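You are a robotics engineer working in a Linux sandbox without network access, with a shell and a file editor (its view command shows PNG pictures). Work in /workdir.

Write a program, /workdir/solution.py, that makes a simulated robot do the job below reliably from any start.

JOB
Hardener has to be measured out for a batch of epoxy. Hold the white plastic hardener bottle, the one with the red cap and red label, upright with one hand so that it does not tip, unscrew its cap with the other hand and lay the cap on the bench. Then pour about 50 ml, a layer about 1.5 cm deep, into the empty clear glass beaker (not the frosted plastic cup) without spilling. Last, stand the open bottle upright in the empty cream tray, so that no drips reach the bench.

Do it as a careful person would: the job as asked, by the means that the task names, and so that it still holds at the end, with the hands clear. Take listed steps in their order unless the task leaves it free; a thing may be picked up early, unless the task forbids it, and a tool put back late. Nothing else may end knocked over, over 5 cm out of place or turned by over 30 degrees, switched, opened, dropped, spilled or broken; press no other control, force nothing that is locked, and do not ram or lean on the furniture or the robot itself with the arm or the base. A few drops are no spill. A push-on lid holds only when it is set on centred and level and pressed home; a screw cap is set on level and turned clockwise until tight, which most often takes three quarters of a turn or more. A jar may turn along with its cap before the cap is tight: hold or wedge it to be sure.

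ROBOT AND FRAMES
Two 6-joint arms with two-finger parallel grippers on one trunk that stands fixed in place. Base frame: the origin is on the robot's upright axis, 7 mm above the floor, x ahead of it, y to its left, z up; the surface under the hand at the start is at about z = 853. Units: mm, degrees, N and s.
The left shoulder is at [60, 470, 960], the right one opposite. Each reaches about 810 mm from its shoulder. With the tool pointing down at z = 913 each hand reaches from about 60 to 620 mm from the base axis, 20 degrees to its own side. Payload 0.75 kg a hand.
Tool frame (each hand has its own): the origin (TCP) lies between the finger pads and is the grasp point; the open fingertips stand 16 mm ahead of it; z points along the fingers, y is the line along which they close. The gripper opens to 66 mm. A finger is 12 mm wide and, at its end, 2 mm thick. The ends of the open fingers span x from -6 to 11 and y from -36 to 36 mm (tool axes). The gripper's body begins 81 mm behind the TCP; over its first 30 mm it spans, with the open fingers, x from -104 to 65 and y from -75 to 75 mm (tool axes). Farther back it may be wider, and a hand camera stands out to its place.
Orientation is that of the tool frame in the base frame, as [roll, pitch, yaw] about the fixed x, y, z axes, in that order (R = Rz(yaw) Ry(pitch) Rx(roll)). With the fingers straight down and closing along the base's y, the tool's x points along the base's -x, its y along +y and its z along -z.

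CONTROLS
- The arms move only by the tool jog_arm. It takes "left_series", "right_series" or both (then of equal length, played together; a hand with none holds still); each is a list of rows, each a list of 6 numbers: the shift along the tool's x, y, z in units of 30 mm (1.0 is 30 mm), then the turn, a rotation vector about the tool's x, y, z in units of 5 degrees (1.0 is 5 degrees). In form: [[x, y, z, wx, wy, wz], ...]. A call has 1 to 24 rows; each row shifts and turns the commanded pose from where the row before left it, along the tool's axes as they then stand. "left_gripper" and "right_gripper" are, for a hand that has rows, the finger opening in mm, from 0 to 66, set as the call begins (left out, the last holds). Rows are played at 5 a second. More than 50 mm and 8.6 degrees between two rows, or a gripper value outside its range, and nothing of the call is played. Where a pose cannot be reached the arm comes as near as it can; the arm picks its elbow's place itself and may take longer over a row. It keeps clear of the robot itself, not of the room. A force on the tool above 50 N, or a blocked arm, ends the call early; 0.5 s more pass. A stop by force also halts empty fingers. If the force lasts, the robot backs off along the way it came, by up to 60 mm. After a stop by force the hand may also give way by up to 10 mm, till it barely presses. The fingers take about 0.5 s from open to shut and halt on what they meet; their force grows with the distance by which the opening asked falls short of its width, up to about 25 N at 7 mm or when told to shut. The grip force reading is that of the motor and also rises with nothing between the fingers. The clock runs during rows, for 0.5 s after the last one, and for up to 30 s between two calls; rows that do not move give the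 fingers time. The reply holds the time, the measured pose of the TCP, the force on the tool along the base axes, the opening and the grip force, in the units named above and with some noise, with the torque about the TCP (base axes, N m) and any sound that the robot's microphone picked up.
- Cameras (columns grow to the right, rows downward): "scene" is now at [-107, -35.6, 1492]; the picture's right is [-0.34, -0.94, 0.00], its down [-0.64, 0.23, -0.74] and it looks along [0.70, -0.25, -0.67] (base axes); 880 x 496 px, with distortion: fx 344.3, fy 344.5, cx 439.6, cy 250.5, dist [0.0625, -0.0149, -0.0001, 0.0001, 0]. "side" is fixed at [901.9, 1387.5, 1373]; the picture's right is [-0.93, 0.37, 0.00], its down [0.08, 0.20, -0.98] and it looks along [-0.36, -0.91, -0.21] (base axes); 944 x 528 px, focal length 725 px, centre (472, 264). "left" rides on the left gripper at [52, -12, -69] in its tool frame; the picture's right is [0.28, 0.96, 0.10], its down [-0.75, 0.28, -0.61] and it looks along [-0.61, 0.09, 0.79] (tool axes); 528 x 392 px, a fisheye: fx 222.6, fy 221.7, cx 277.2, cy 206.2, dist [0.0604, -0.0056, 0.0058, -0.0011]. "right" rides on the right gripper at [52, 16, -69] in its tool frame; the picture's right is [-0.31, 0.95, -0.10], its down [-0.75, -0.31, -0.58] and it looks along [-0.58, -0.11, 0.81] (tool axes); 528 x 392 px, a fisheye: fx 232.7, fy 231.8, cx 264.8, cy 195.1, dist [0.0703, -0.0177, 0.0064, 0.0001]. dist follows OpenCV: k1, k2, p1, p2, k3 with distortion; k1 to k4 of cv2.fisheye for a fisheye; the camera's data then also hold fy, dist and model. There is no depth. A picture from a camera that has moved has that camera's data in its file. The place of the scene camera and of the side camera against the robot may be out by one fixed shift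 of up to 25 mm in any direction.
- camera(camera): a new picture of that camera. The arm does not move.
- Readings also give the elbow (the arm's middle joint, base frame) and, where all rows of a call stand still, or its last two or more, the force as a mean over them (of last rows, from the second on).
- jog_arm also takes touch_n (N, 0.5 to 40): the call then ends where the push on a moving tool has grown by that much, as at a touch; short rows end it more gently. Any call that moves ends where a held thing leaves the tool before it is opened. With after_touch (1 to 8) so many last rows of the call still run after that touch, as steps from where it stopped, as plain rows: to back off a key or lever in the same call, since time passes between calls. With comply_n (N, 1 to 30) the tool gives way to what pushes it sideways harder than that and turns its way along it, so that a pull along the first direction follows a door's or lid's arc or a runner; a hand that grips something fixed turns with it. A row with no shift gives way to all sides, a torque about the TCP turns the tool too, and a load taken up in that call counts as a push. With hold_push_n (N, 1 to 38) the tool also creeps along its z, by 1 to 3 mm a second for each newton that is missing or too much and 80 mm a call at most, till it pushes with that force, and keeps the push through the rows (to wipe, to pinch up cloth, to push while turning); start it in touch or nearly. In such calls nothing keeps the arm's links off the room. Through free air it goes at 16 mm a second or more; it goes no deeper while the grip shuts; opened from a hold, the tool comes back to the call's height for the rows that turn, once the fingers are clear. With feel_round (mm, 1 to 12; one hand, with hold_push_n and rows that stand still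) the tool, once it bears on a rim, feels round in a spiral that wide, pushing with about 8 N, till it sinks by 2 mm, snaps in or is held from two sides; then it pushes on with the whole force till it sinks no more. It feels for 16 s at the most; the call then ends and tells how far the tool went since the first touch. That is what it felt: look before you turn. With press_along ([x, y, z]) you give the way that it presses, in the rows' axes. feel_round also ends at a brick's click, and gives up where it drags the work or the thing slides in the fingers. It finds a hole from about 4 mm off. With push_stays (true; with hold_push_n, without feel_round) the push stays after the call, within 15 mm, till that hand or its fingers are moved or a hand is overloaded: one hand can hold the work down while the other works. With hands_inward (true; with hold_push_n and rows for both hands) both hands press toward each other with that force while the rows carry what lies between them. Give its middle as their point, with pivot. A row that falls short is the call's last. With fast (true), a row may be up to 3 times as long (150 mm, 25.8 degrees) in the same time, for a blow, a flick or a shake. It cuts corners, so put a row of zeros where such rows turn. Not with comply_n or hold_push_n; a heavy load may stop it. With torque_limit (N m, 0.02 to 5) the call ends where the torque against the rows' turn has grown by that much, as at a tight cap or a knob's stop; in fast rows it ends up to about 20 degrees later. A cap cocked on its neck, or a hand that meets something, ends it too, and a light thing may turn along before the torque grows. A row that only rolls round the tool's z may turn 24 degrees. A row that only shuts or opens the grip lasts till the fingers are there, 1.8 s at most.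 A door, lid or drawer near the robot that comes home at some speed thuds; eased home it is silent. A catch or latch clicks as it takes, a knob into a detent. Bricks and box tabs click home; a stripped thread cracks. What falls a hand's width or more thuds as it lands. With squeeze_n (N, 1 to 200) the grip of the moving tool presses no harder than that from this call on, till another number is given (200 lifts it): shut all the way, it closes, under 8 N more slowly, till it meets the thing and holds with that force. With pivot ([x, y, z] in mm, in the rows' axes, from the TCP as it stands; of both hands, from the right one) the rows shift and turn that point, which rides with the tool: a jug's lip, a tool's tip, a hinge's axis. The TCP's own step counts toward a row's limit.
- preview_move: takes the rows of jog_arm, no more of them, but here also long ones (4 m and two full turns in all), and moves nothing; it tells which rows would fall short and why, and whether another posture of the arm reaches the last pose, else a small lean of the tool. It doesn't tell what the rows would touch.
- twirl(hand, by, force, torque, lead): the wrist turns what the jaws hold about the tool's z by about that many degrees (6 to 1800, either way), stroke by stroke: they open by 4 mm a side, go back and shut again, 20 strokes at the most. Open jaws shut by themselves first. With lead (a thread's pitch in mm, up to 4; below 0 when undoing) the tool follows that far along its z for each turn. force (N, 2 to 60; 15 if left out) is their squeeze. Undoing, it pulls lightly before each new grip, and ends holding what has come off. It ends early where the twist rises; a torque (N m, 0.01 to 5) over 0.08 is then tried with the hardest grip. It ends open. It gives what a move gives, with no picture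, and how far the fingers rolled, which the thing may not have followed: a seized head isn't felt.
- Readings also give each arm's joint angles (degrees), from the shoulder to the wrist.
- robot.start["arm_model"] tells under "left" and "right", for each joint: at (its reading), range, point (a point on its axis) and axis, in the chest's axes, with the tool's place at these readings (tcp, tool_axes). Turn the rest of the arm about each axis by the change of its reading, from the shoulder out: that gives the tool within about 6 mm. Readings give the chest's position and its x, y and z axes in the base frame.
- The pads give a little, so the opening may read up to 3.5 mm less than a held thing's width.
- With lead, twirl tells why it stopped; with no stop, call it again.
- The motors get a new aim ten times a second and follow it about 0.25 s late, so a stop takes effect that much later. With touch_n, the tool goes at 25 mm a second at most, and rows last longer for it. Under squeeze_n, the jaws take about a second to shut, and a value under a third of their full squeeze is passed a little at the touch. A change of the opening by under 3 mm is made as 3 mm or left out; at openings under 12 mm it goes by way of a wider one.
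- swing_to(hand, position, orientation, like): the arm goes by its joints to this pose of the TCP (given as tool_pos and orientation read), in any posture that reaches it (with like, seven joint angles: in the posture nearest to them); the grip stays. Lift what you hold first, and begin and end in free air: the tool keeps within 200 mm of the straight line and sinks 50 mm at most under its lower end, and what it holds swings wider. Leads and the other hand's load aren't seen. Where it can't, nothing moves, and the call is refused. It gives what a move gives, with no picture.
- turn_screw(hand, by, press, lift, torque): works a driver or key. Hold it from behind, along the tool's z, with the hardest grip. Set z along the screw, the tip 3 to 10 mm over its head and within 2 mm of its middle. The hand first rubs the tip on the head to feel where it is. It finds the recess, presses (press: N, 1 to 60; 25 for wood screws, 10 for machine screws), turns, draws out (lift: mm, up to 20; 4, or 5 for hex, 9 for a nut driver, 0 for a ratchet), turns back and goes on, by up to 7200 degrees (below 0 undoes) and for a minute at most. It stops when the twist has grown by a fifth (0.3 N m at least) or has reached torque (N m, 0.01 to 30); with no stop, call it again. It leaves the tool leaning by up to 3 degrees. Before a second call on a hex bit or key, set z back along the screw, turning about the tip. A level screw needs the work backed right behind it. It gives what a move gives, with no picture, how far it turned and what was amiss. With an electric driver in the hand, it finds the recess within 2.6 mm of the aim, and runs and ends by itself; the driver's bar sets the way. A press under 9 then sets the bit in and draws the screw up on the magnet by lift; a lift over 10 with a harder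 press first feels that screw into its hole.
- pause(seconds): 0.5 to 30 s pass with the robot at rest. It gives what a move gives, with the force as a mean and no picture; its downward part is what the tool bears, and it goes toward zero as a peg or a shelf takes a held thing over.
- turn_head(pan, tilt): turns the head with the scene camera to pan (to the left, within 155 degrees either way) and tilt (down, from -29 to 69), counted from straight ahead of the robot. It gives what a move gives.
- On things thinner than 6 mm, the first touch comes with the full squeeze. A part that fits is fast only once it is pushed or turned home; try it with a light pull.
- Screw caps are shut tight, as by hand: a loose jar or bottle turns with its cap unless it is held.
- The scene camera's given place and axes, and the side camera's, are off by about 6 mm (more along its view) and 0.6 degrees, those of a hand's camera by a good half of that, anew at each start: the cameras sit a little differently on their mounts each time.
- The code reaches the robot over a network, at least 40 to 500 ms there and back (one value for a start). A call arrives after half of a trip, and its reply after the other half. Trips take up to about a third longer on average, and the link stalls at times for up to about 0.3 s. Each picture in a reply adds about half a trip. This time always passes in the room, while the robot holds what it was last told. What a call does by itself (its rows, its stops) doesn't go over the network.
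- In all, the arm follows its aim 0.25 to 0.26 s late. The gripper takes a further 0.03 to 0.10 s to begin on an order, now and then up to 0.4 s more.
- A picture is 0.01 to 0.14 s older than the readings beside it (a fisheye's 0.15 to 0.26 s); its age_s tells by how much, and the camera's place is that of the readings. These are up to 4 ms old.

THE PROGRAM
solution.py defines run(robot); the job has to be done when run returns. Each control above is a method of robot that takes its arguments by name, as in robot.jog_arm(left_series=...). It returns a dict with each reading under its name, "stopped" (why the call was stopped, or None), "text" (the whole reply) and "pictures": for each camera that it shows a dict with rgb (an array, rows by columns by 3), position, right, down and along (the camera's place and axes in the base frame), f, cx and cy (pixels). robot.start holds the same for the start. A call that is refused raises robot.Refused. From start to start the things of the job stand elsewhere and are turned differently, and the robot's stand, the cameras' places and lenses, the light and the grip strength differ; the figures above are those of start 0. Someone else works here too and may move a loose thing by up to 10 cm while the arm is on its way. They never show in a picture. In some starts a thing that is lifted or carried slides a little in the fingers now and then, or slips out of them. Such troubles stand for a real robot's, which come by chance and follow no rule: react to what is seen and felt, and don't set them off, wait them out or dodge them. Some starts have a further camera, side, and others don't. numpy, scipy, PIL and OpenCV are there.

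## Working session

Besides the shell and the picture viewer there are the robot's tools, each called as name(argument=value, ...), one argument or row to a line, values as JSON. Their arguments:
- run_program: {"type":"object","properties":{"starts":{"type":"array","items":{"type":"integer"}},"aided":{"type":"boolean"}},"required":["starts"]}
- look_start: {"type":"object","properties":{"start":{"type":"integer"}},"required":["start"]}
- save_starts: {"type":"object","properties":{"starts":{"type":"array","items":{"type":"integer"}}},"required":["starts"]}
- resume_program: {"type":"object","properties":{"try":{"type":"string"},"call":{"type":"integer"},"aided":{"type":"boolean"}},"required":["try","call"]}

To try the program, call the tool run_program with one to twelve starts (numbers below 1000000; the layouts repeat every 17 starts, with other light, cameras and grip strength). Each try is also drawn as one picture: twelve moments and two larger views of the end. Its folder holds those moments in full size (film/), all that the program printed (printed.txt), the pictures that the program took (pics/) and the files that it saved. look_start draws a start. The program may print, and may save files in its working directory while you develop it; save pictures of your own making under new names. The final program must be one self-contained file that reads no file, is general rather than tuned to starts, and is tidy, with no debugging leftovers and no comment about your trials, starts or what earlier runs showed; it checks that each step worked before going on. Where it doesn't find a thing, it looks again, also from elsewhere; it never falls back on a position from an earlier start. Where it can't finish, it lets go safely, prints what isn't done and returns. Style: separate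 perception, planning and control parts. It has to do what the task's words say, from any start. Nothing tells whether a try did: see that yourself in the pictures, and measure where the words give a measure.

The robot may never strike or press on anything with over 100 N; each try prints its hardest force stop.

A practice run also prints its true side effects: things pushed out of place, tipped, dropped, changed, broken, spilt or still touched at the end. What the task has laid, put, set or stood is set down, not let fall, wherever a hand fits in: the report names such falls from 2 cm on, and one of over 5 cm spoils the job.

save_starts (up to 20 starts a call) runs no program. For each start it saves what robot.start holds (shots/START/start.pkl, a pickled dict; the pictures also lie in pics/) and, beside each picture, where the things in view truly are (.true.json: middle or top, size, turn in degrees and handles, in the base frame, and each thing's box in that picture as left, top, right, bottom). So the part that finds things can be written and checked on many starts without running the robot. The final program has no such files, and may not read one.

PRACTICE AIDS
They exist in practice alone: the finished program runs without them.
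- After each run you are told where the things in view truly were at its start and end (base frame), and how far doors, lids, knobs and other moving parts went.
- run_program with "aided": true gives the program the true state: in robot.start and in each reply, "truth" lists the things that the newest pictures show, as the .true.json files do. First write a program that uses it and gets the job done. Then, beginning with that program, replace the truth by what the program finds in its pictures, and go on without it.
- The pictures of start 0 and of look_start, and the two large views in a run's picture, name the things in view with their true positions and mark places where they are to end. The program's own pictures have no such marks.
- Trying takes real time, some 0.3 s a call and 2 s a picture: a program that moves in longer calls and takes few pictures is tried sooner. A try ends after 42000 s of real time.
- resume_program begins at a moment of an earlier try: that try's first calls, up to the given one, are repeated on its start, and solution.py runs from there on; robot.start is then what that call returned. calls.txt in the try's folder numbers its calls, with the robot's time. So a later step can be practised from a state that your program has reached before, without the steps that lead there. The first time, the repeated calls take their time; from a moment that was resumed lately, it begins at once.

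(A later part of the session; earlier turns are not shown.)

View /workdir/pics/m0.png

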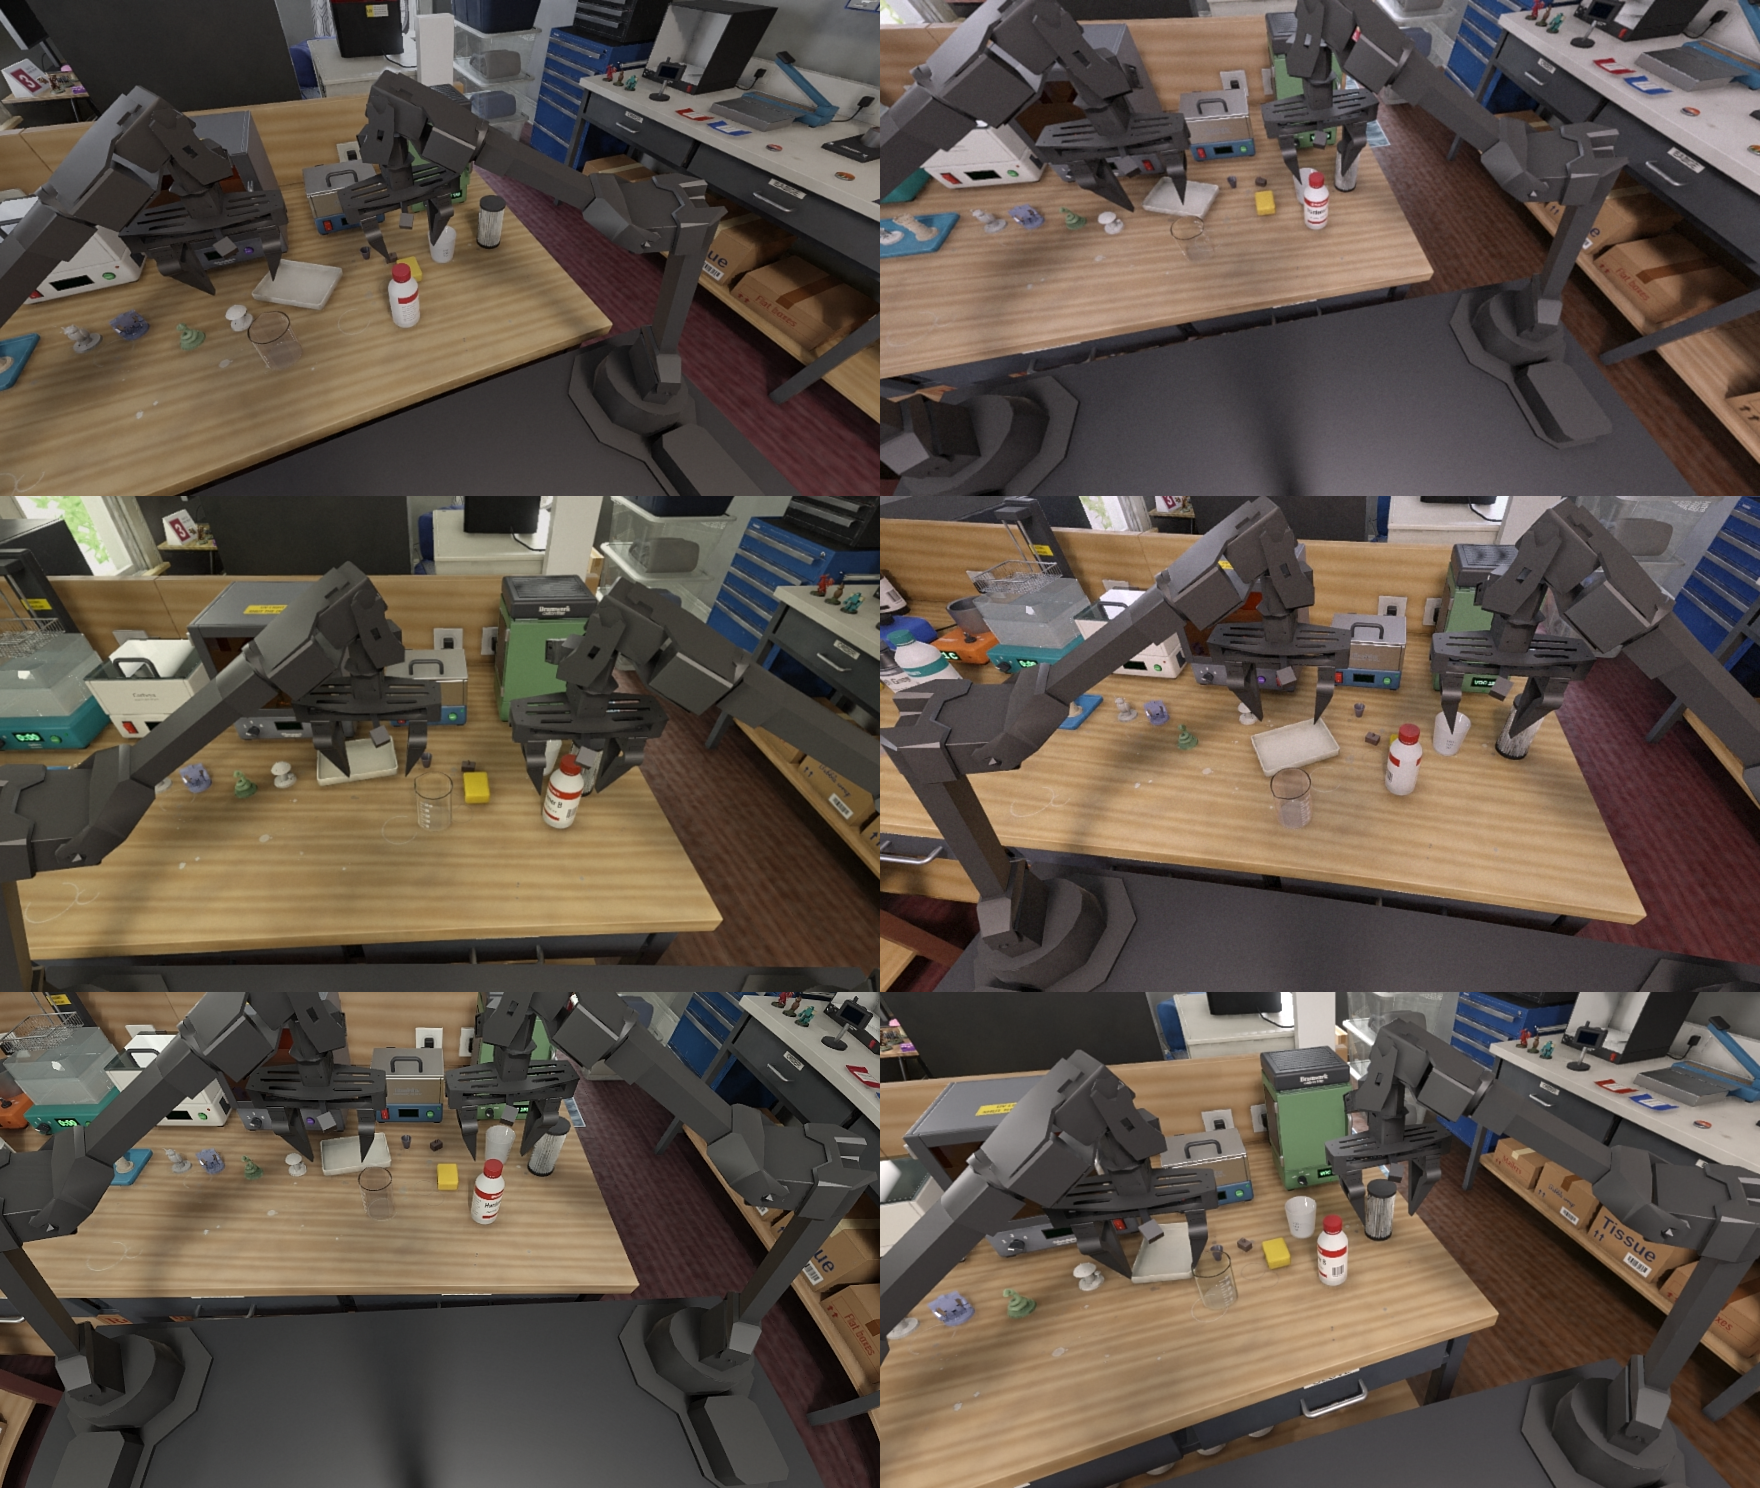

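```bash
cd /workdir; python3 - <<'E'
from PIL import Image
import json
W=Image.new('RGB',(1600,1000))
for i,s in enumerate([0,3,4,7,8,13,15,16]):
    for j,c in enumerate(['scene','side']):
        T={t['name']:t for t in json.load(open(f'shots/{s}/pics/000_{c}.true.json'))['things']}
        if 'hardener bottle' not in T: continue
        b=T['hardener bottle']['box']; cx=(b[0]+b[2])//2; cy=(b[1]+b[3])//2-5
        im=Image.open(f'shots/{s}/pics/000_{c}.png').crop((cx-20,cy-50,cx+20,cy+50)).resize((200,500),Image.BICUBIC)
        W.paste(im,(i*200,j*500))
W.save('pics/z.png')
Image.open('shots/0/pics/000_side.png').crop((400,80,800,440)).resize((1400,1260),Image.BICUBIC).save('pics/z2.png')
for s in range(17):
    print(s,open(f'shots/{s}/pics/000_side.json').read())
for s in range(17):
    print(s,open(f'shots/{s}/pics/000_scene.json').read())
E
```

```text
0 {"position": [901.9, 1387.5, 1373.0], "right": [-0.9309, 0.3652, 0.0], "down": [0.0771, 0.1964, -0.9775], "along": [-0.357, -0.91, -0.211], "f": 725.3, "cx": 472.0, "cy": 264.0, "age_s": 0.027}
1 {"position": [317.2, -947.9, 1526.0], "right": [0.9974, -0.0717, 0.0], "down": [-0.029, -0.4041, -0.9143], "along": [0.0655, 0.9119, -0.4051], "f": 725.3, "cx": 472.0, "cy": 264.0, "age_s": 0.048}
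2 {"position": [-541.2, 1169.5, 1349.3], "right": [-0.7687, -0.6397, 0.0], "down": [-0.1192, 0.1432, -0.9825], "along": [0.6285, -0.7552, -0.1863], "f": 725.3, "cx": 472.0, "cy": 264.0, "age_s": 0.115}
3 {"position": [443.1, -621.6, 1298.8], "right": [0.9878, 0.156, 0.0], "down": [0.0407, -0.258, -0.9653], "along": [-0.1506, 0.9535, -0.2612], "f": 725.3, "cx": 472.0, "cy": 264.0, "age_s": 0.02}
4 {"position": [439.4, -696.1, 1327.3], "right": [0.9938, 0.1115, 0.0], "down": [0.0357, -0.3182, -0.9473], "along": [-0.1057, 0.9414, -0.3202], "f": 720.8, "cx": 472.0, "cy": 264.0, "age_s": 0.069}
5 {"position": [137.4, 1457.0, 1352.8], "right": [-0.956, -0.2933, 0.0], "down": [-0.0576, 0.1876, -0.9806], "along": [0.2876, -0.9374, -0.1962], "f": 725.3, "cx": 472.0, "cy": 264.0, "age_s": 0.115}
6 {"position": [730.0, -611.2, 1381.2], "right": [0.9207, 0.3902, 0.0], "down": [0.1491, -0.3518, -0.9241], "along": [-0.3606, 0.8509, -0.3821], "f": 725.3, "cx": 472.0, "cy": 264.0, "age_s": 0.031}
7 {"position": [975.9, 1464.6, 1391.2], "right": [-0.9002, 0.4354, 0.0], "down": [0.1002, 0.2072, -0.9732], "along": [-0.4237, -0.8761, -0.2301], "f": 725.3, "cx": 472.0, "cy": 264.0, "age_s": 0.099}
8 {"position": [482.6, 1122.3, 1264.6], "right": [-0.9967, 0.0812, 0.0], "down": [0.0149, 0.1825, -0.9831], "along": [-0.0799, -0.9798, -0.1831], "f": 725.3, "cx": 472.0, "cy": 264.0, "age_s": 0.014}
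9 {"position": [694.6, 794.7, 1394.5], "right": [-0.9532, 0.3024, 0.0], "down": [0.135, 0.4254, -0.8949], "along": [-0.2706, -0.853, -0.4463], "f": 586.8, "cx": 472.0, "cy": 264.0, "age_s": 0.047}
10 {"position": [716.6, -696.0, 1291.4], "right": [0.8639, 0.5037, 0.0], "down": [0.1495, -0.2565, -0.9549], "along": [-0.481, 0.8249, -0.2969], "f": 652.3, "cx": 472.0, "cy": 264.0, "age_s": 0.104}
11 {"position": [615.9, 911.4, 1414.4], "right": [-0.9737, 0.228, 0.0], "down": [0.0867, 0.3704, -0.9248], "along": [-0.2108, -0.9004, -0.3805], "f": 725.3, "cx": 472.0, "cy": 264.0, "age_s": 0.079}
12 {"position": [273.9, 1120.7, 1318.6], "right": [-0.9889, -0.1489, 0.0], "down": [-0.0341, 0.2263, -0.9735], "along": [0.1449, -0.9626, -0.2289], "f": 725.3, "cx": 472.0, "cy": 264.0, "age_s": 0.018}
13 {"position": [699.2, 795.9, 1430.1], "right": [-0.882, 0.4713, 0.0], "down": [0.1864, 0.3489, -0.9184], "along": [-0.4329, -0.81, -0.3956], "f": 725.3, "cx": 472.0, "cy": 264.0, "age_s": 0.091}
14 {"position": [-220.6, 1437.6, 1375.2], "right": [-0.9157, -0.4019, 0.0], "down": [-0.0822, 0.1872, -0.9789], "along": [0.3934, -0.8963, -0.2044], "f": 725.3, "cx": 472.0, "cy": 264.0, "age_s": 0.036}
15 {"position": [518.5, -698.7, 1315.2], "right": [0.9886, 0.1507, 0.0], "down": [0.0451, -0.2962, -0.9541], "along": [-0.1438, 0.9432, -0.2996], "f": 725.3, "cx": 472.0, "cy": 264.0, "age_s": 0.061}
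16 {"position": [599.0, 1559.2, 1354.7], "right": [-0.993, 0.1185, 0.0], "down": [0.0234, 0.1957, -0.9804], "along": [-0.1162, -0.9735, -0.1971], "f": 725.3, "cx": 472.0, "cy": 264.0, "age_s": 0.019}
0 {"position": [-107.0, -35.6, 1492.0], "right": [-0.3353, -0.9421, 0.0], "down": [-0.6353, 0.2261, -0.7384], "along": [0.6956, -0.2476, -0.6744], "f": 344.3, "cx": 439.6, "cy": 250.5, "fy": 344.5, "dist": [0.0625, -0.0149, -0.0001, 0.0001, 0], "model": "radial", "age_s": 0.045}
1 {"position": [-117.7, -18.3, 1471.9], "right": [-0.2006, -0.9797, 0.0], "down": [-0.7928, 0.1623, -0.5875], "along": [0.5755, -0.1178, -0.8093], "f": 302.8, "cx": 432.9, "cy": 257.1, "fy": 302.8, "dist": [0.0753, -0.0117, -0.0012, -0.0007, 0], "model": "radial", "age_s": 0.042}
2 {"position": [-99.9, 0.1, 1493.7], "right": [0.0013, -1.0, 0.0], "down": [-0.6621, -0.0009, -0.7494], "along": [0.7494, 0.001, -0.6621], "f": 419.6, "cx": 455.7, "cy": 262.9, "fy": 418.8, "dist": [0.0396, -0.0178, -0.0004, 0.0011, 0], "model": "radial", "age_s": 0.109}
3 {"position": [-104.7, 16.1, 1487.9], "right": [0.1551, -0.9879, 0.0], "down": [-0.6941, -0.109, -0.7115], "along": [0.7029, 0.1104, -0.7026], "f": 376.4, "cx": 451.9, "cy": 248.8, "fy": 376.4, "dist": [0.0571, -0.016, 0.001, -0.0016, 0], "model": "radial", "age_s": 0.045}
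4 {"position": [-116.7, -5.2, 1471.0], "right": [-0.0574, -0.9984, 0.0], "down": [-0.8133, 0.0468, -0.5799], "along": [0.5789, -0.0333, -0.8147], "f": 346.3, "cx": 430.7, "cy": 248.3, "fy": 346.9, "dist": [0.0585, -0.0349, -0.0008, 0.0001, 0], "model": "radial", "age_s": 0.026}
5 {"position": [-102.8, -29.7, 1496.0], "right": [-0.2738, -0.9618, 0.0], "down": [-0.6216, 0.1769, -0.7631], "along": [0.734, -0.2089, -0.6462], "f": 407.9, "cx": 461.6, "cy": 245.4, "fy": 407.9, "dist": [0.0854, -0.0254, 0.0006, 0.0014, 0], "model": "radial", "age_s": 0.139}
6 {"position": [-98.6, 23.6, 1500.9], "right": [0.212, -0.9773, 0.0], "down": [-0.5974, -0.1296, -0.7914], "along": [0.7734, 0.1678, -0.6113], "f": 350.9, "cx": 438.4, "cy": 238.1, "fy": 350.5, "dist": [0.0892, -0.0325, -0.0005, 0.001, 0], "model": "radial", "age_s": 0.027}
7 {"position": [-107.4, -12.2, 1483.1], "right": [-0.1217, -0.9926, 0.0], "down": [-0.7293, 0.0895, -0.6783], "along": [0.6732, -0.0826, -0.7348], "f": 345.3, "cx": 444.0, "cy": 246.9, "fy": 345.0, "dist": [0.0322, -0.0208, 0.0002, 0.0018, 0], "model": "radial", "age_s": 0.097}
8 {"position": [-101.6, -34.3, 1500.7], "right": [-0.3103, -0.9506, 0.0], "down": [-0.5823, 0.1901, -0.7905], "along": [0.7514, -0.2453, -0.6125], "f": 322.1, "cx": 421.1, "cy": 258.8, "fy": 321.4, "dist": [0.0148, -0.0089, -0.0011, 0.0006, 0], "model": "radial", "age_s": 0.034}
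9 {"position": [-97.7, -0.2, 1497.8], "right": [-0.0012, -1.0, 0.0], "down": [-0.6336, 0.0008, -0.7737], "along": [0.7737, -0.001, -0.6336], "f": 355.8, "cx": 435.2, "cy": 243.2, "fy": 355.7, "dist": [0.0486, -0.0221, 0.0006, -0.0006, 0], "model": "radial", "age_s": 0.055}
10 {"position": [-97.5, 2.4, 1498.2], "right": [0.0218, -0.9998, 0.0], "down": [-0.6307, -0.0137, -0.7759], "along": [0.7757, 0.0169, -0.6309], "f": 359.0, "cx": 431.2, "cy": 244.6, "fy": 359.9, "dist": [0.0749, -0.0044, -0.0008, 0.0001, 0], "model": "radial", "age_s": 0.108}
11 {"position": [-113.8, 5.4, 1474.3], "right": [0.0575, -0.9983, 0.0], "down": [-0.792, -0.0456, -0.6088], "along": [0.6078, 0.035, -0.7934], "f": 346.9, "cx": 430.4, "cy": 240.7, "fy": 346.0, "dist": [0.0869, -0.0336, 0.0012, -0.0006, 0], "model": "radial", "age_s": 0.052}
12 {"position": [-107.7, 1.7, 1481.7], "right": [0.0183, -0.9998, 0.0], "down": [-0.7447, -0.0137, -0.6673], "along": [0.6672, 0.0122, -0.7448], "f": 391.4, "cx": 437.2, "cy": 254.6, "fy": 391.3, "dist": [0.0139, -0.0128, -0.0009, 0.0018, 0], "model": "radial", "age_s": 0.023}
13 {"position": [-124.3, -23.1, 1466.4], "right": [-0.2693, -0.9631, 0.0], "down": [-0.813, 0.2273, -0.5361], "along": [0.5163, -0.1444, -0.8441], "f": 377.0, "cx": 454.1, "cy": 245.1, "fy": 376.6, "dist": [0.0845, -0.0346, -0.001, -0.0006, 0], "model": "radial", "age_s": 0.037}
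14 {"position": [-104.1, -3.4, 1487.0], "right": [-0.0328, -0.9995, 0.0], "down": [-0.7082, 0.0232, -0.7056], "along": [0.7052, -0.0231, -0.7086], "f": 341.5, "cx": 426.0, "cy": 241.5, "fy": 342.1, "dist": [0.0688, -0.0158, 0.0013, 0.0005, 0], "model": "radial", "age_s": 0.038}
15 {"position": [-101.2, -9.5, 1492.1], "right": [-0.0896, -0.996, 0.0], "down": [-0.6707, 0.0603, -0.7393], "along": [0.7363, -0.0663, -0.6734], "f": 414.4, "cx": 448.3, "cy": 240.6, "fy": 414.5, "dist": [0.0655, -0.0144, 0.0018, -0.0002, 0], "model": "radial", "age_s": 0.044}
16 {"position": [-110.5, -13.6, 1479.2], "right": [-0.1396, -0.9902, 0.0], "down": [-0.7537, 0.1062, -0.6486], "along": [0.6422, -0.0905, -0.7612], "f": 302.1, "cx": 429.5, "cy": 243.8, "fy": 302.7, "dist": [0.0777, -0.0149, 0.0007, 0.0013, 0], "model": "radial", "age_s": 0.025}
```

View /workdir/pics/z.png

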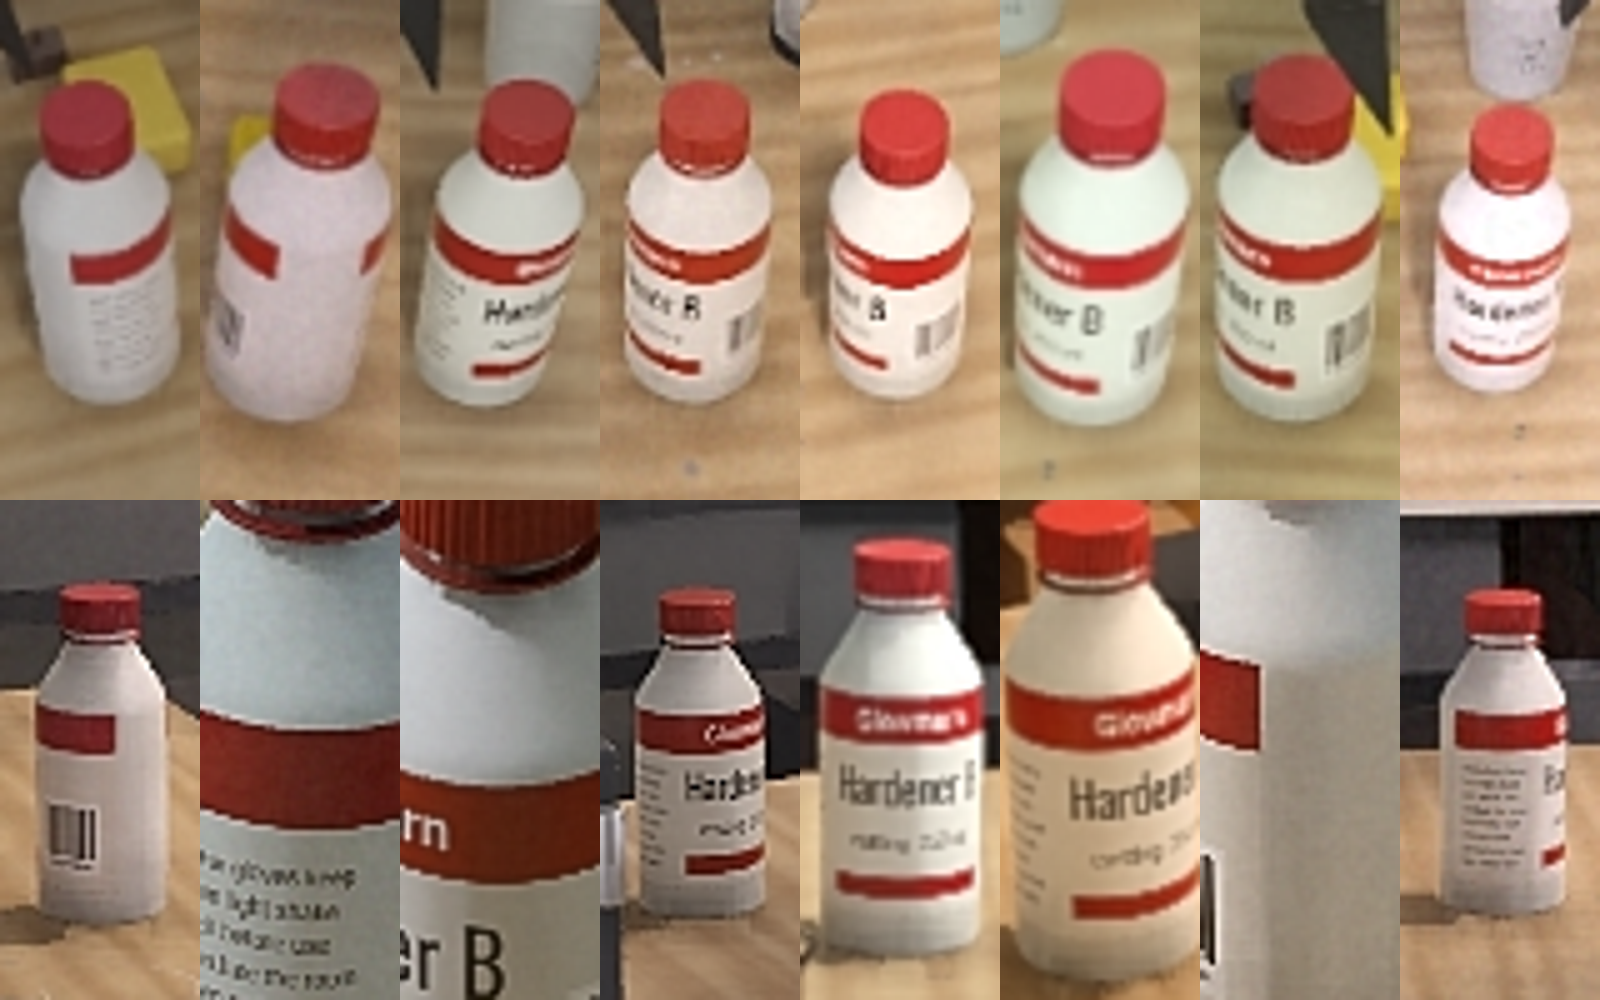

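View /workdir/pics/z2.png

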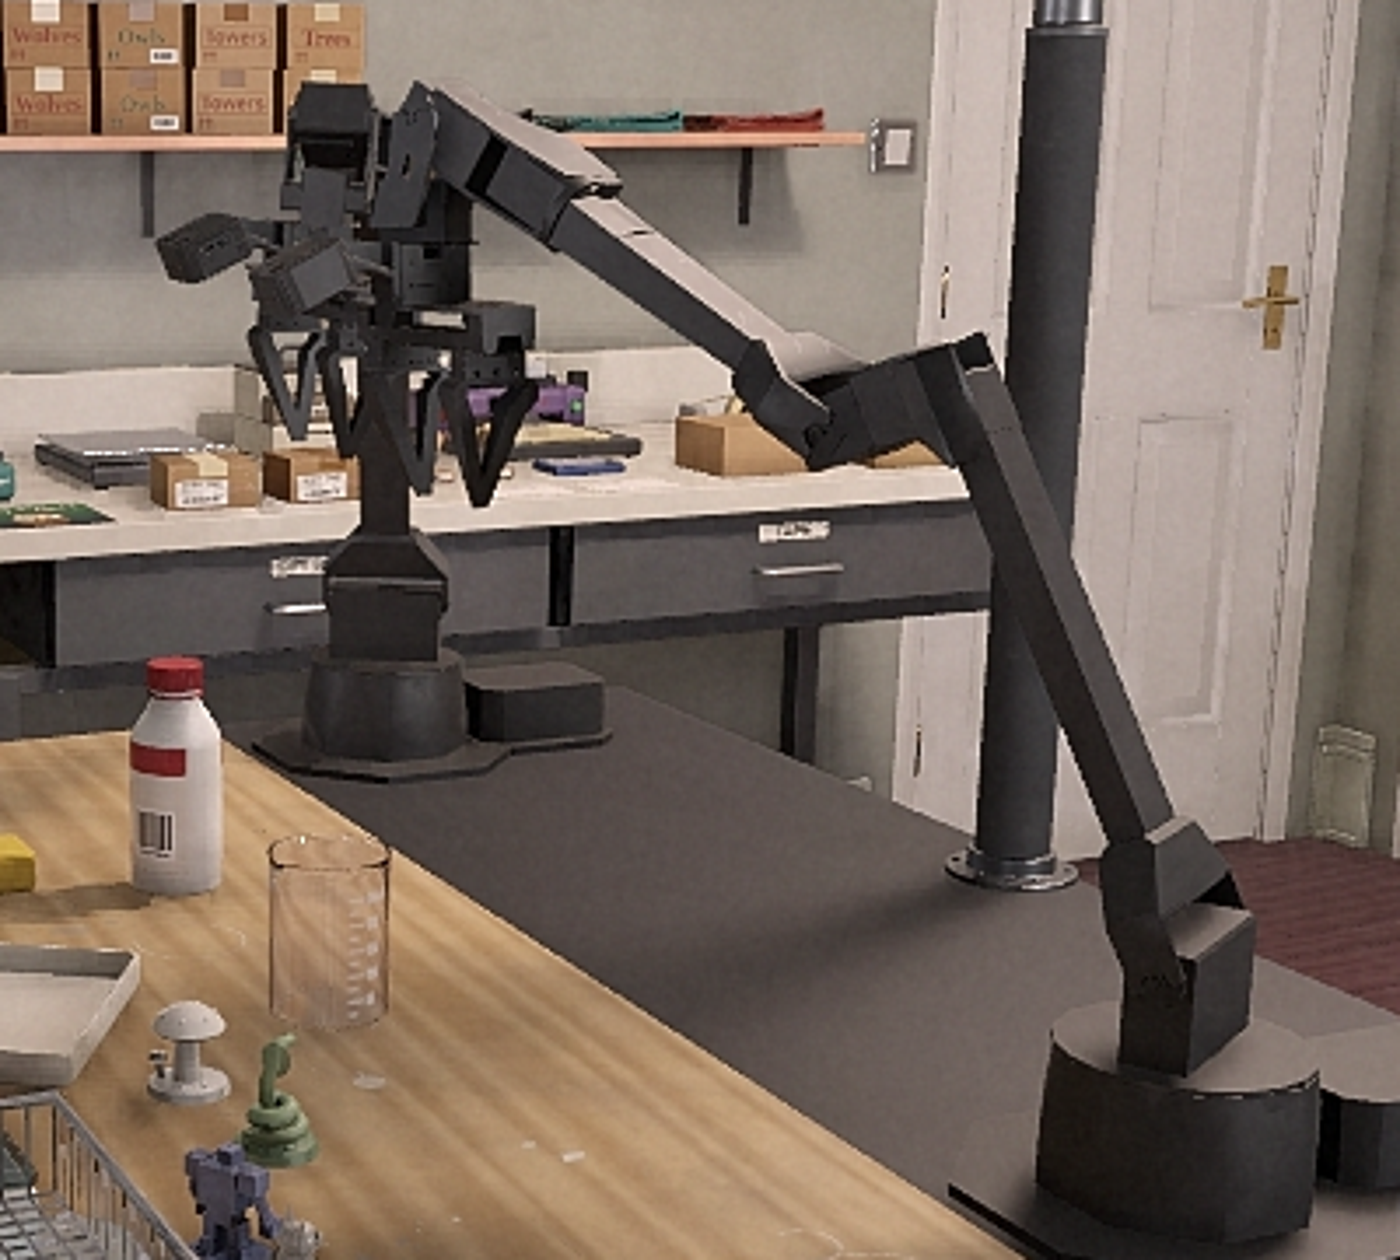

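save_starts(
  starts=[17,18,34,35,1003,1004],
)

```text
shots/17: start.pkl, pics/000_scene.true.json, pics/000_right.true.json, pics/000_left.true.json, pics/000_side.true.json
shots/18: start.pkl, pics/000_scene.true.json, pics/000_right.true.json, pics/000_left.true.json, pics/000_side.true.json
shots/34: start.pkl, pics/000_scene.true.json, pics/000_right.true.json, pics/000_left.true.json, pics/000_side.true.json
shots/35: start.pkl, pics/000_scene.true.json, pics/000_right.true.json, pics/000_left.true.json, pics/000_side.true.json
shots/1003: start.pkl, pics/000_scene.true.json, pics/000_right.true.json, pics/000_left.true.json, pics/000_side.true.json
shots/1004: start.pkl, pics/000_scene.true.json, pics/000_right.true.json, pics/000_left.true.json, pics/000_side.true.json
```

```bash
mkdir -p /workdir/dev && cd /workdir/dev && cat > base0.py <<'E'
import numpy as np, cv2, pickle, time
from scipy.spatial.transform import Rotation as Rot
UP=np.array([0.,0.,1.])
def unit(v):
    v=np.asarray(v,float); return v/np.linalg.norm(v,axis=-1,keepdims=True)
def rot(v): return Rot.from_rotvec(np.asarray(v,float),degrees=True).as_matrix()
def rotvec(R): return Rot.from_matrix(R).as_rotvec(degrees=True)
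def rpy(R): return Rot.from_matrix(R).as_euler('xyz',degrees=True)
def from_rpy(a): return Rot.from_euler('xyz',a,degrees=True).as_matrix()
def hand_axes(heading,dip,roll=0.):
    return rot([0,0,heading])@rot([0,90+dip,0])@rot([0,0,roll])
SH={'left':np.array([60,470,960.]),'right':np.array([60,-470,960.])}
def heading(h,p):
    d=np.asarray(p)[:2]-SH[h][:2]; return np.degrees(np.arctan2(d[1],d[0]))
class Rig:
    def __init__(s,robot):
        s.r=robot; s.last=robot.start; s.log=[('start',{},robot.start)]
    def call(s,name,**k):
        r=getattr(s.r,name)(**k); s.log.append((name,k,r))
        if 'left_tool_pos' in r: s.last=r
        return r
    def save(s):
        pickle.dump(s.log,open('log.pkl','wb'))
    def pose(s,h): return np.array(s.last[h+'_tool_pos']),from_rpy(s.last[h+'_orientation'])
    def show(s,h,tag=''):
        r=s.last
        print(tag,h,'t',r['time_s'],r[h+'_tool_pos'],r[h+'_orientation'],'q',r[h+'_joint angles'],'F',r[h+'_force'],r[h+'_wrist_torque'],'w',r[h+'_gripper_width'],r[h+'_grip_force'],r['stopped'])
    def rel(s,h,dp,dR=None,step=25,turn=7,settle=1,**k):
        p,R=s.pose(h); w=rotvec(R.T@dR@R) if dR is not None else np.zeros(3); dp=np.asarray(dp,float)
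        n=int(max(1,np.ceil(np.linalg.norm(dp)/step),np.ceil(np.linalg.norm(w)/turn)))
        rows=[[*((R@rot(w*i/n)).T@dp/n/30),*(w/n/5)] for i in range(n)]+[[0]*6]*settle
        rows=np.array(rows).tolist()
        for i in range(0,len(rows),24):
            r=s.call('jog_arm',**{h+'_series':rows[i:i+24]},**k)
            if r['stopped']: print('STOP',r['stopped']); break
        return r
    def to(s,h,p,R,it=1,**k):
        for i in range(it):
            p0,R0=s.pose(h); r=s.rel(h,np.asarray(p)-p0,R@R0.T,**k)
            p0,R0=s.pose(h); print('   err',np.round(p0-p,1),np.round(rotvec(R.T@R0),1))
            if r['stopped']: break
        return r
    def swing(s,h,p,R,**k):
        r=s.call('swing_to',hand=h,position=[float(x) for x in p],orientation=rpy(R).tolist(),**k)
        p0,R0=s.pose(h); print('   swing err',np.round(p0-p,1),np.round(rotvec(R.T@R0),1))
        return r
    def grip(s,h,w,n=3,**k):
        return s.call('jog_arm',**{h+'_series':[[0]*6]*n,h+'_gripper':w},**k)
    def cam(s,c): return s.call('camera',camera=c)
def things(r):
    t=r.get('truth'); 
    if isinstance(t,dict): t=t.get('things',t)
    return {x['name']:x for x in t} if t else {}
E
cat > e1.py <<'E'
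def run(robot):
    g=Rig(robot)
    try:
        print(robot.start['truth'])
        T=things(robot.start)
        b=np.array(T['hardener bottle']['centre']); zb=T['hardener bottle']['foot_top_z'][0]
        r=g.rel('left',[0,0,0]); print(r['text'], list(r), list(r.get('pictures',{})))
        r=g.rel('left',[0,0,0]); g.show('left')
        r=g.swing('left',[330,470,1130],hand_axes(0,75)); print(r['text']); g.show('left')
        g.swing('right',[330,-470,1130],hand_axes(0,75)); g.show('right')
        r=g.call('turn_head',pan=0,tilt=48); print(r['text'], list(r.get('pictures',{})))
        r=g.cam('scene'); print(r['text'],list(r))
        hd=heading('right',b)
        g.swing('right',[b[0],b[1],zb+200],hand_axes(hd,90)); g.show('right'); g.cam('right')
        g.to('right',[b[0],b[1],zb+200],hand_axes(hd,90),it=3); g.show('right'); g.cam('right')
        for d in ([1,0,0],[-1,0,0],[0,1,0],[0,-1,0],[0,0,1],[0,0,-1]):
            for i in range(6):
                g.rel('right',np.array(d)*2.); g.show('right',str(d))
            g.cam('right')
        g.cam('side'); g.cam('scene')
        print(g.call('preview_move',right_series=[[0,0,-10,0,0,0]]))
    finally: g.save()
E
cat base0.py e1.py > ../solution.py
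cd ..; python3 - <<'E'
import json,glob,pickle
for s in [0,17,34,1003,1,18,35,1004]:
    T={}
    for f in glob.glob(f'shots/{s}/pics/*.true.json'):
        for t in json.load(open(f))['things']: T[t['name']]=t
    if not T: continue
    print(s,len(glob.glob(f'shots/{s}/pics/*.true.json')),[(n[:10],t.get('centre',t.get('top')),t.get('yaw')) for n,t in T.items() if n in('hardener bottle','lab beaker','finished tray','measuring cup','resin bench')])
E
```

```text
0 4 [('hardener b', [365.0, -132.0, 927.0], 24.0), ('resin benc', [524.0, 284.0, 853.0], -90.0), ('lab beaker', [365.0, 122.0, 900.0], -163.0), ('finished t', [544.0, 81.0, 863.0], 58.0), ('measuring ', [524.0, -276.0, 890.0], -90.0)]
17 4 [('hardener b', [365.0, -132.0, 927.0], 24.0), ('resin benc', [524.0, 284.0, 853.0], -90.0), ('lab beaker', [365.0, 122.0, 900.0], -163.0), ('finished t', [544.0, 81.0, 863.0], 58.0), ('measuring ', [524.0, -276.0, 890.0], -90.0)]
34 4 [('hardener b', [365.0, -132.0, 927.0], 24.0), ('resin benc', [524.0, 284.0, 853.0], -90.0), ('lab beaker', [365.0, 122.0, 900.0], -163.0), ('finished t', [544.0, 81.0, 863.0], 58.0), ('measuring ', [524.0, -276.0, 890.0], -90.0)]
1003 4 [('hardener b', [365.0, -132.0, 927.0], 24.0), ('resin benc', [524.0, 284.0, 853.0], -90.0), ('lab beaker', [365.0, 122.0, 900.0], -163.0), ('finished t', [544.0, 81.0, 863.0], 58.0), ('measuring ', [524.0, -276.0, 890.0], -90.0)]
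1 4 [('hardener b', [438.0, -144.0, 930.0], -87.0), ('resin benc', [562.0, 442.0, 856.0], -91.0), ('lab beaker', [392.0, 157.0, 904.0], 54.0), ('finished t', [590.0, 205.0, 866.0], -114.0), ('measuring ', [534.0, -138.0, 894.0], -147.0)]
18 4 [('hardener b', [438.0, -144.0, 930.0], -87.0), ('resin benc', [562.0, 442.0, 856.0], -91.0), ('lab beaker', [392.0, 157.0, 904.0], 54.0), ('finished t', [590.0, 205.0, 866.0], -114.0), ('measuring ', [534.0, -138.0, 894.0], -147.0)]
35 4 [('hardener b', [438.0, -144.0, 930.0], -87.0), ('resin benc', [562.0, 442.0, 856.0], -91.0), ('lab beaker', [392.0, 157.0, 904.0], 54.0), ('finished t', [590.0, 205.0, 866.0], -114.0), ('measuring ', [534.0, -138.0, 894.0], -147.0)]
1004 4 [('hardener b', [438.0, -144.0, 930.0], -87.0), ('resin benc', [562.0, 442.0, 856.0], -91.0), ('lab beaker', [392.0, 157.0, 904.0], 54.0), ('finished t', [590.0, 205.0, 866.0], -114.0), ('measuring ', [534.0, -138.0, 894.0], -147.0)]
```

run_program(
  starts=[4],
  aided=true,
)

```text
start 4: the program ran to its end; ended at 64 s after 57 calls; force stops 0; side effects: none; picture: runs/003_start4/film.png
truly, at the start (base frame, mm): hardener bottle middle [392.0, -156.0, 932.0], turned -50.0 degrees; resin bench top [562.0, 376.0, 858.0], turned -92.0 degrees; lab beaker middle [426.0, 84.0, 906.0], turned -149.0 degrees; finished tray middle [606.0, 149.0, 868.0], turned -80.0 degrees; hardener bottle cap middle [392.0, -156.0, 1002.0], turned -50.0 degrees; sponge middle [507.0, -82.0, 872.0]; fresh carbon cartridge middle [542.0, -324.0, 923.0], turned -92.0 degrees; measuring cup middle [583.0, -216.0, 896.0], turned -42.0 degrees; mushroom print middle [561.0, 291.0, 882.0], turned -49.0 degrees
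truly, at the end (base frame, mm): hardener bottle middle [392.0, -156.0, 932.0], turned -50.0 degrees; resin bench top [562.0, 376.0, 858.0], turned -92.0 degrees; lab beaker middle [426.0, 84.0, 906.0], turned -149.0 degrees; finished tray middle [606.0, 149.0, 868.0], turned -80.0 degrees; hardener bottle cap middle [392.0, -156.0, 1002.0], turned -50.0 degrees; sponge middle [507.0, -82.0, 872.0]; measuring cup middle [583.0, -216.0, 896.0], turned -42.0 degrees; fresh carbon cartridge middle [542.0, -324.0, 923.0], turned -92.0 degrees; brass nozzle block middle [633.0, -63.0, 872.0], turned -57.0 degrees; glove drawer middle [394.0, -112.0, 723.0], slid to 0.0 (shut 0.0, open 330.0); serpent print middle [552.0, 397.0, 887.0], turned -92.0 degrees; robot print middle [577.0, 496.0, 886.0], turned -62.0 degrees; airbrush cup middle [641.0, 17.0, 873.0], turned -39.0 degrees; fume filter door middle [728.0, -264.0, 1029.0], turned to 0.0 degrees (shut 0.0, open 110.0); owl print middle [580.0, 576.0, 888.0], turned -92.0 degrees; mushroom print middle [561.0, 291.0, 882.0], turned -49.0 degrees
truly, parts that move: curing box door turns from 0 (shut) to 110 (open) degrees: 0 at the start, 0 to 0 on the way, 0 at the end; print drawer slides from 0 (shut) to 330 (open) mm: 0 at the start, 0 to 0 on the way, 0 at the end; curing box timer dial turns from 0 (shut) to 120 (open) degrees: 0 at the start, 0 to 0 on the way, 0 at the end; glove drawer slides from 0 (shut) to 330 (open) mm: 0 at the start, 0 to 0 on the way, 0 at the end; fume filter door turns from 0 (shut) to 110 (open) degrees: 0 at the start, 0 to 0 on the way, 0 at the end; fume filter speed dial turns from 0 (shut) to 120 (open) degrees: 0 at the start, 0 to 0 on the way, 0 at the end
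 degrees; no clear posture reaches the last pose from here)', 'truth': [{'name': 'hardener bottle', 'centre': [392.0, -156.0, 932.0], 'size': [60.0, 60.0, 148.0], 'yaw': -50.0, 'tilt': 0, 'foot_top_z': [858.0, 1006.0]}, {'name': 'resin bench', 'top': [562.0, 376.0, 858.0], 'size': [1500.0, 600.0], 'yaw': -92.0}, {'name': 'lab beaker', 'centre': [426.0, 84.0, 906.0], 'size': [75.0, 71.0, 95.0], 'yaw': -149.0, 'tilt': 0, 'foot_top_z': [858.0, 953.0]}, {'name': 'finished tray', 'centre': [606.0, 149.0, 868.0], 'size': [170.0, 120.0, 20.0], 'yaw': -80.0, 'tilt': 0, 'foot_top_z': [858.0, 878.0]}, {'name': 'hardener bottle cap', 'centre': [392.0, -156.0, 1002.0], 'size': [36.0, 36.0, 16.0], 'yaw': -50.0, 'tilt': 0, 'foot_top_z': [994.0, 1010.0]}, {'name': 'sponge', 'centre': [507.0, -82.0, 872.0], 'corners': [[539.0, -106.0, 877.0], [541.0, -60.0, 877.0], [475.0, -58.0, 876.0], [473.0, -103.0, 876.0]], 'top_z': 886.0}, {'name': 'measuring cup', 'centre': [583.0, -216.0, 896.0], 'size': [72.0, 68.0, 75.0], 'yaw': -42.0, 'tilt': 0, 'foot_top_z': [858.0, 933.0]}, {'name': 'fresh carbon cartridge', 'centre': [542.0, -324.0, 923.0], 'size': [66.0, 66.0, 130.0], 'yaw': -92.0, 'tilt': 0, 'foot_top_z': [858.0, 988.0]}, {'name': 'brass nozzle block', 'centre': [633.0, -63.0, 872.0], 'size': [30.0, 20.0, 28.0], 'yaw': -57.0, 'tilt': 0, 'foot_top_z': [858.0, 886.0]}, {'name': 'glove drawer', 'centre': [394.0, -112.0, 723.0], 'handles': [[199.0, -104.0, 736.0]], 'moves': 'slides', 'axis': [-1.0, 0.04, 0.0], 'now': 0.0, 'shut_open': [0.0, 330.0]}, {'name': 'serpent print', 'centre': [552.0, 397.0, 887.0], 'size': [45.0, 45.0, 58.0], 'yaw': -92.0, 'tilt': 0, 'foot_top_z': [858.0, 916.0]}, {'name': 'robot print', 'centre': [577.0, 496.0, 886.0], 'size': [45.0, 45.0, 56.0], 'yaw': -62.0, 'tilt':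 0, 'foot_top_z': [858.0, 914.0]}, {'name': 'airbrush cup', 'centre': [641.0, 17.0, 873.0], 'size': [28.0, 24.0, 29.0], 'yaw': -39.0, 'tilt': 0, 'foot_top_z': [858.0, 887.0]}, {'name': 'fume filter door', 'centre': [728.0, -264.0, 1029.0], 'handles': [[689.0, -334.0, 1029.0]], 'moves': 'turns', 'axis': [0.0, 0.0, -1.0], 'pivot': [733.0, -170.0, 1029.0], 'now': 0.0, 'shut_open': [0.0, 110.0]}, {'name': 'owl print', 'centre': [580.0, 576.0, 888.0], 'size': [45.0, 45.0, 60.0], 'yaw': -92.0, 'tilt': 0, 'foot_top_z': [858.0, 918.0]}, {'name': 'mushroom print', 'centre': [561.0, 291.0, 882.0], 'size': [45.0, 45.0, 48.0], 'yaw': -49.0, 'tilt': 0, 'foot_top_z': [858.0, 906.0]}], 'pictures': {}}
```

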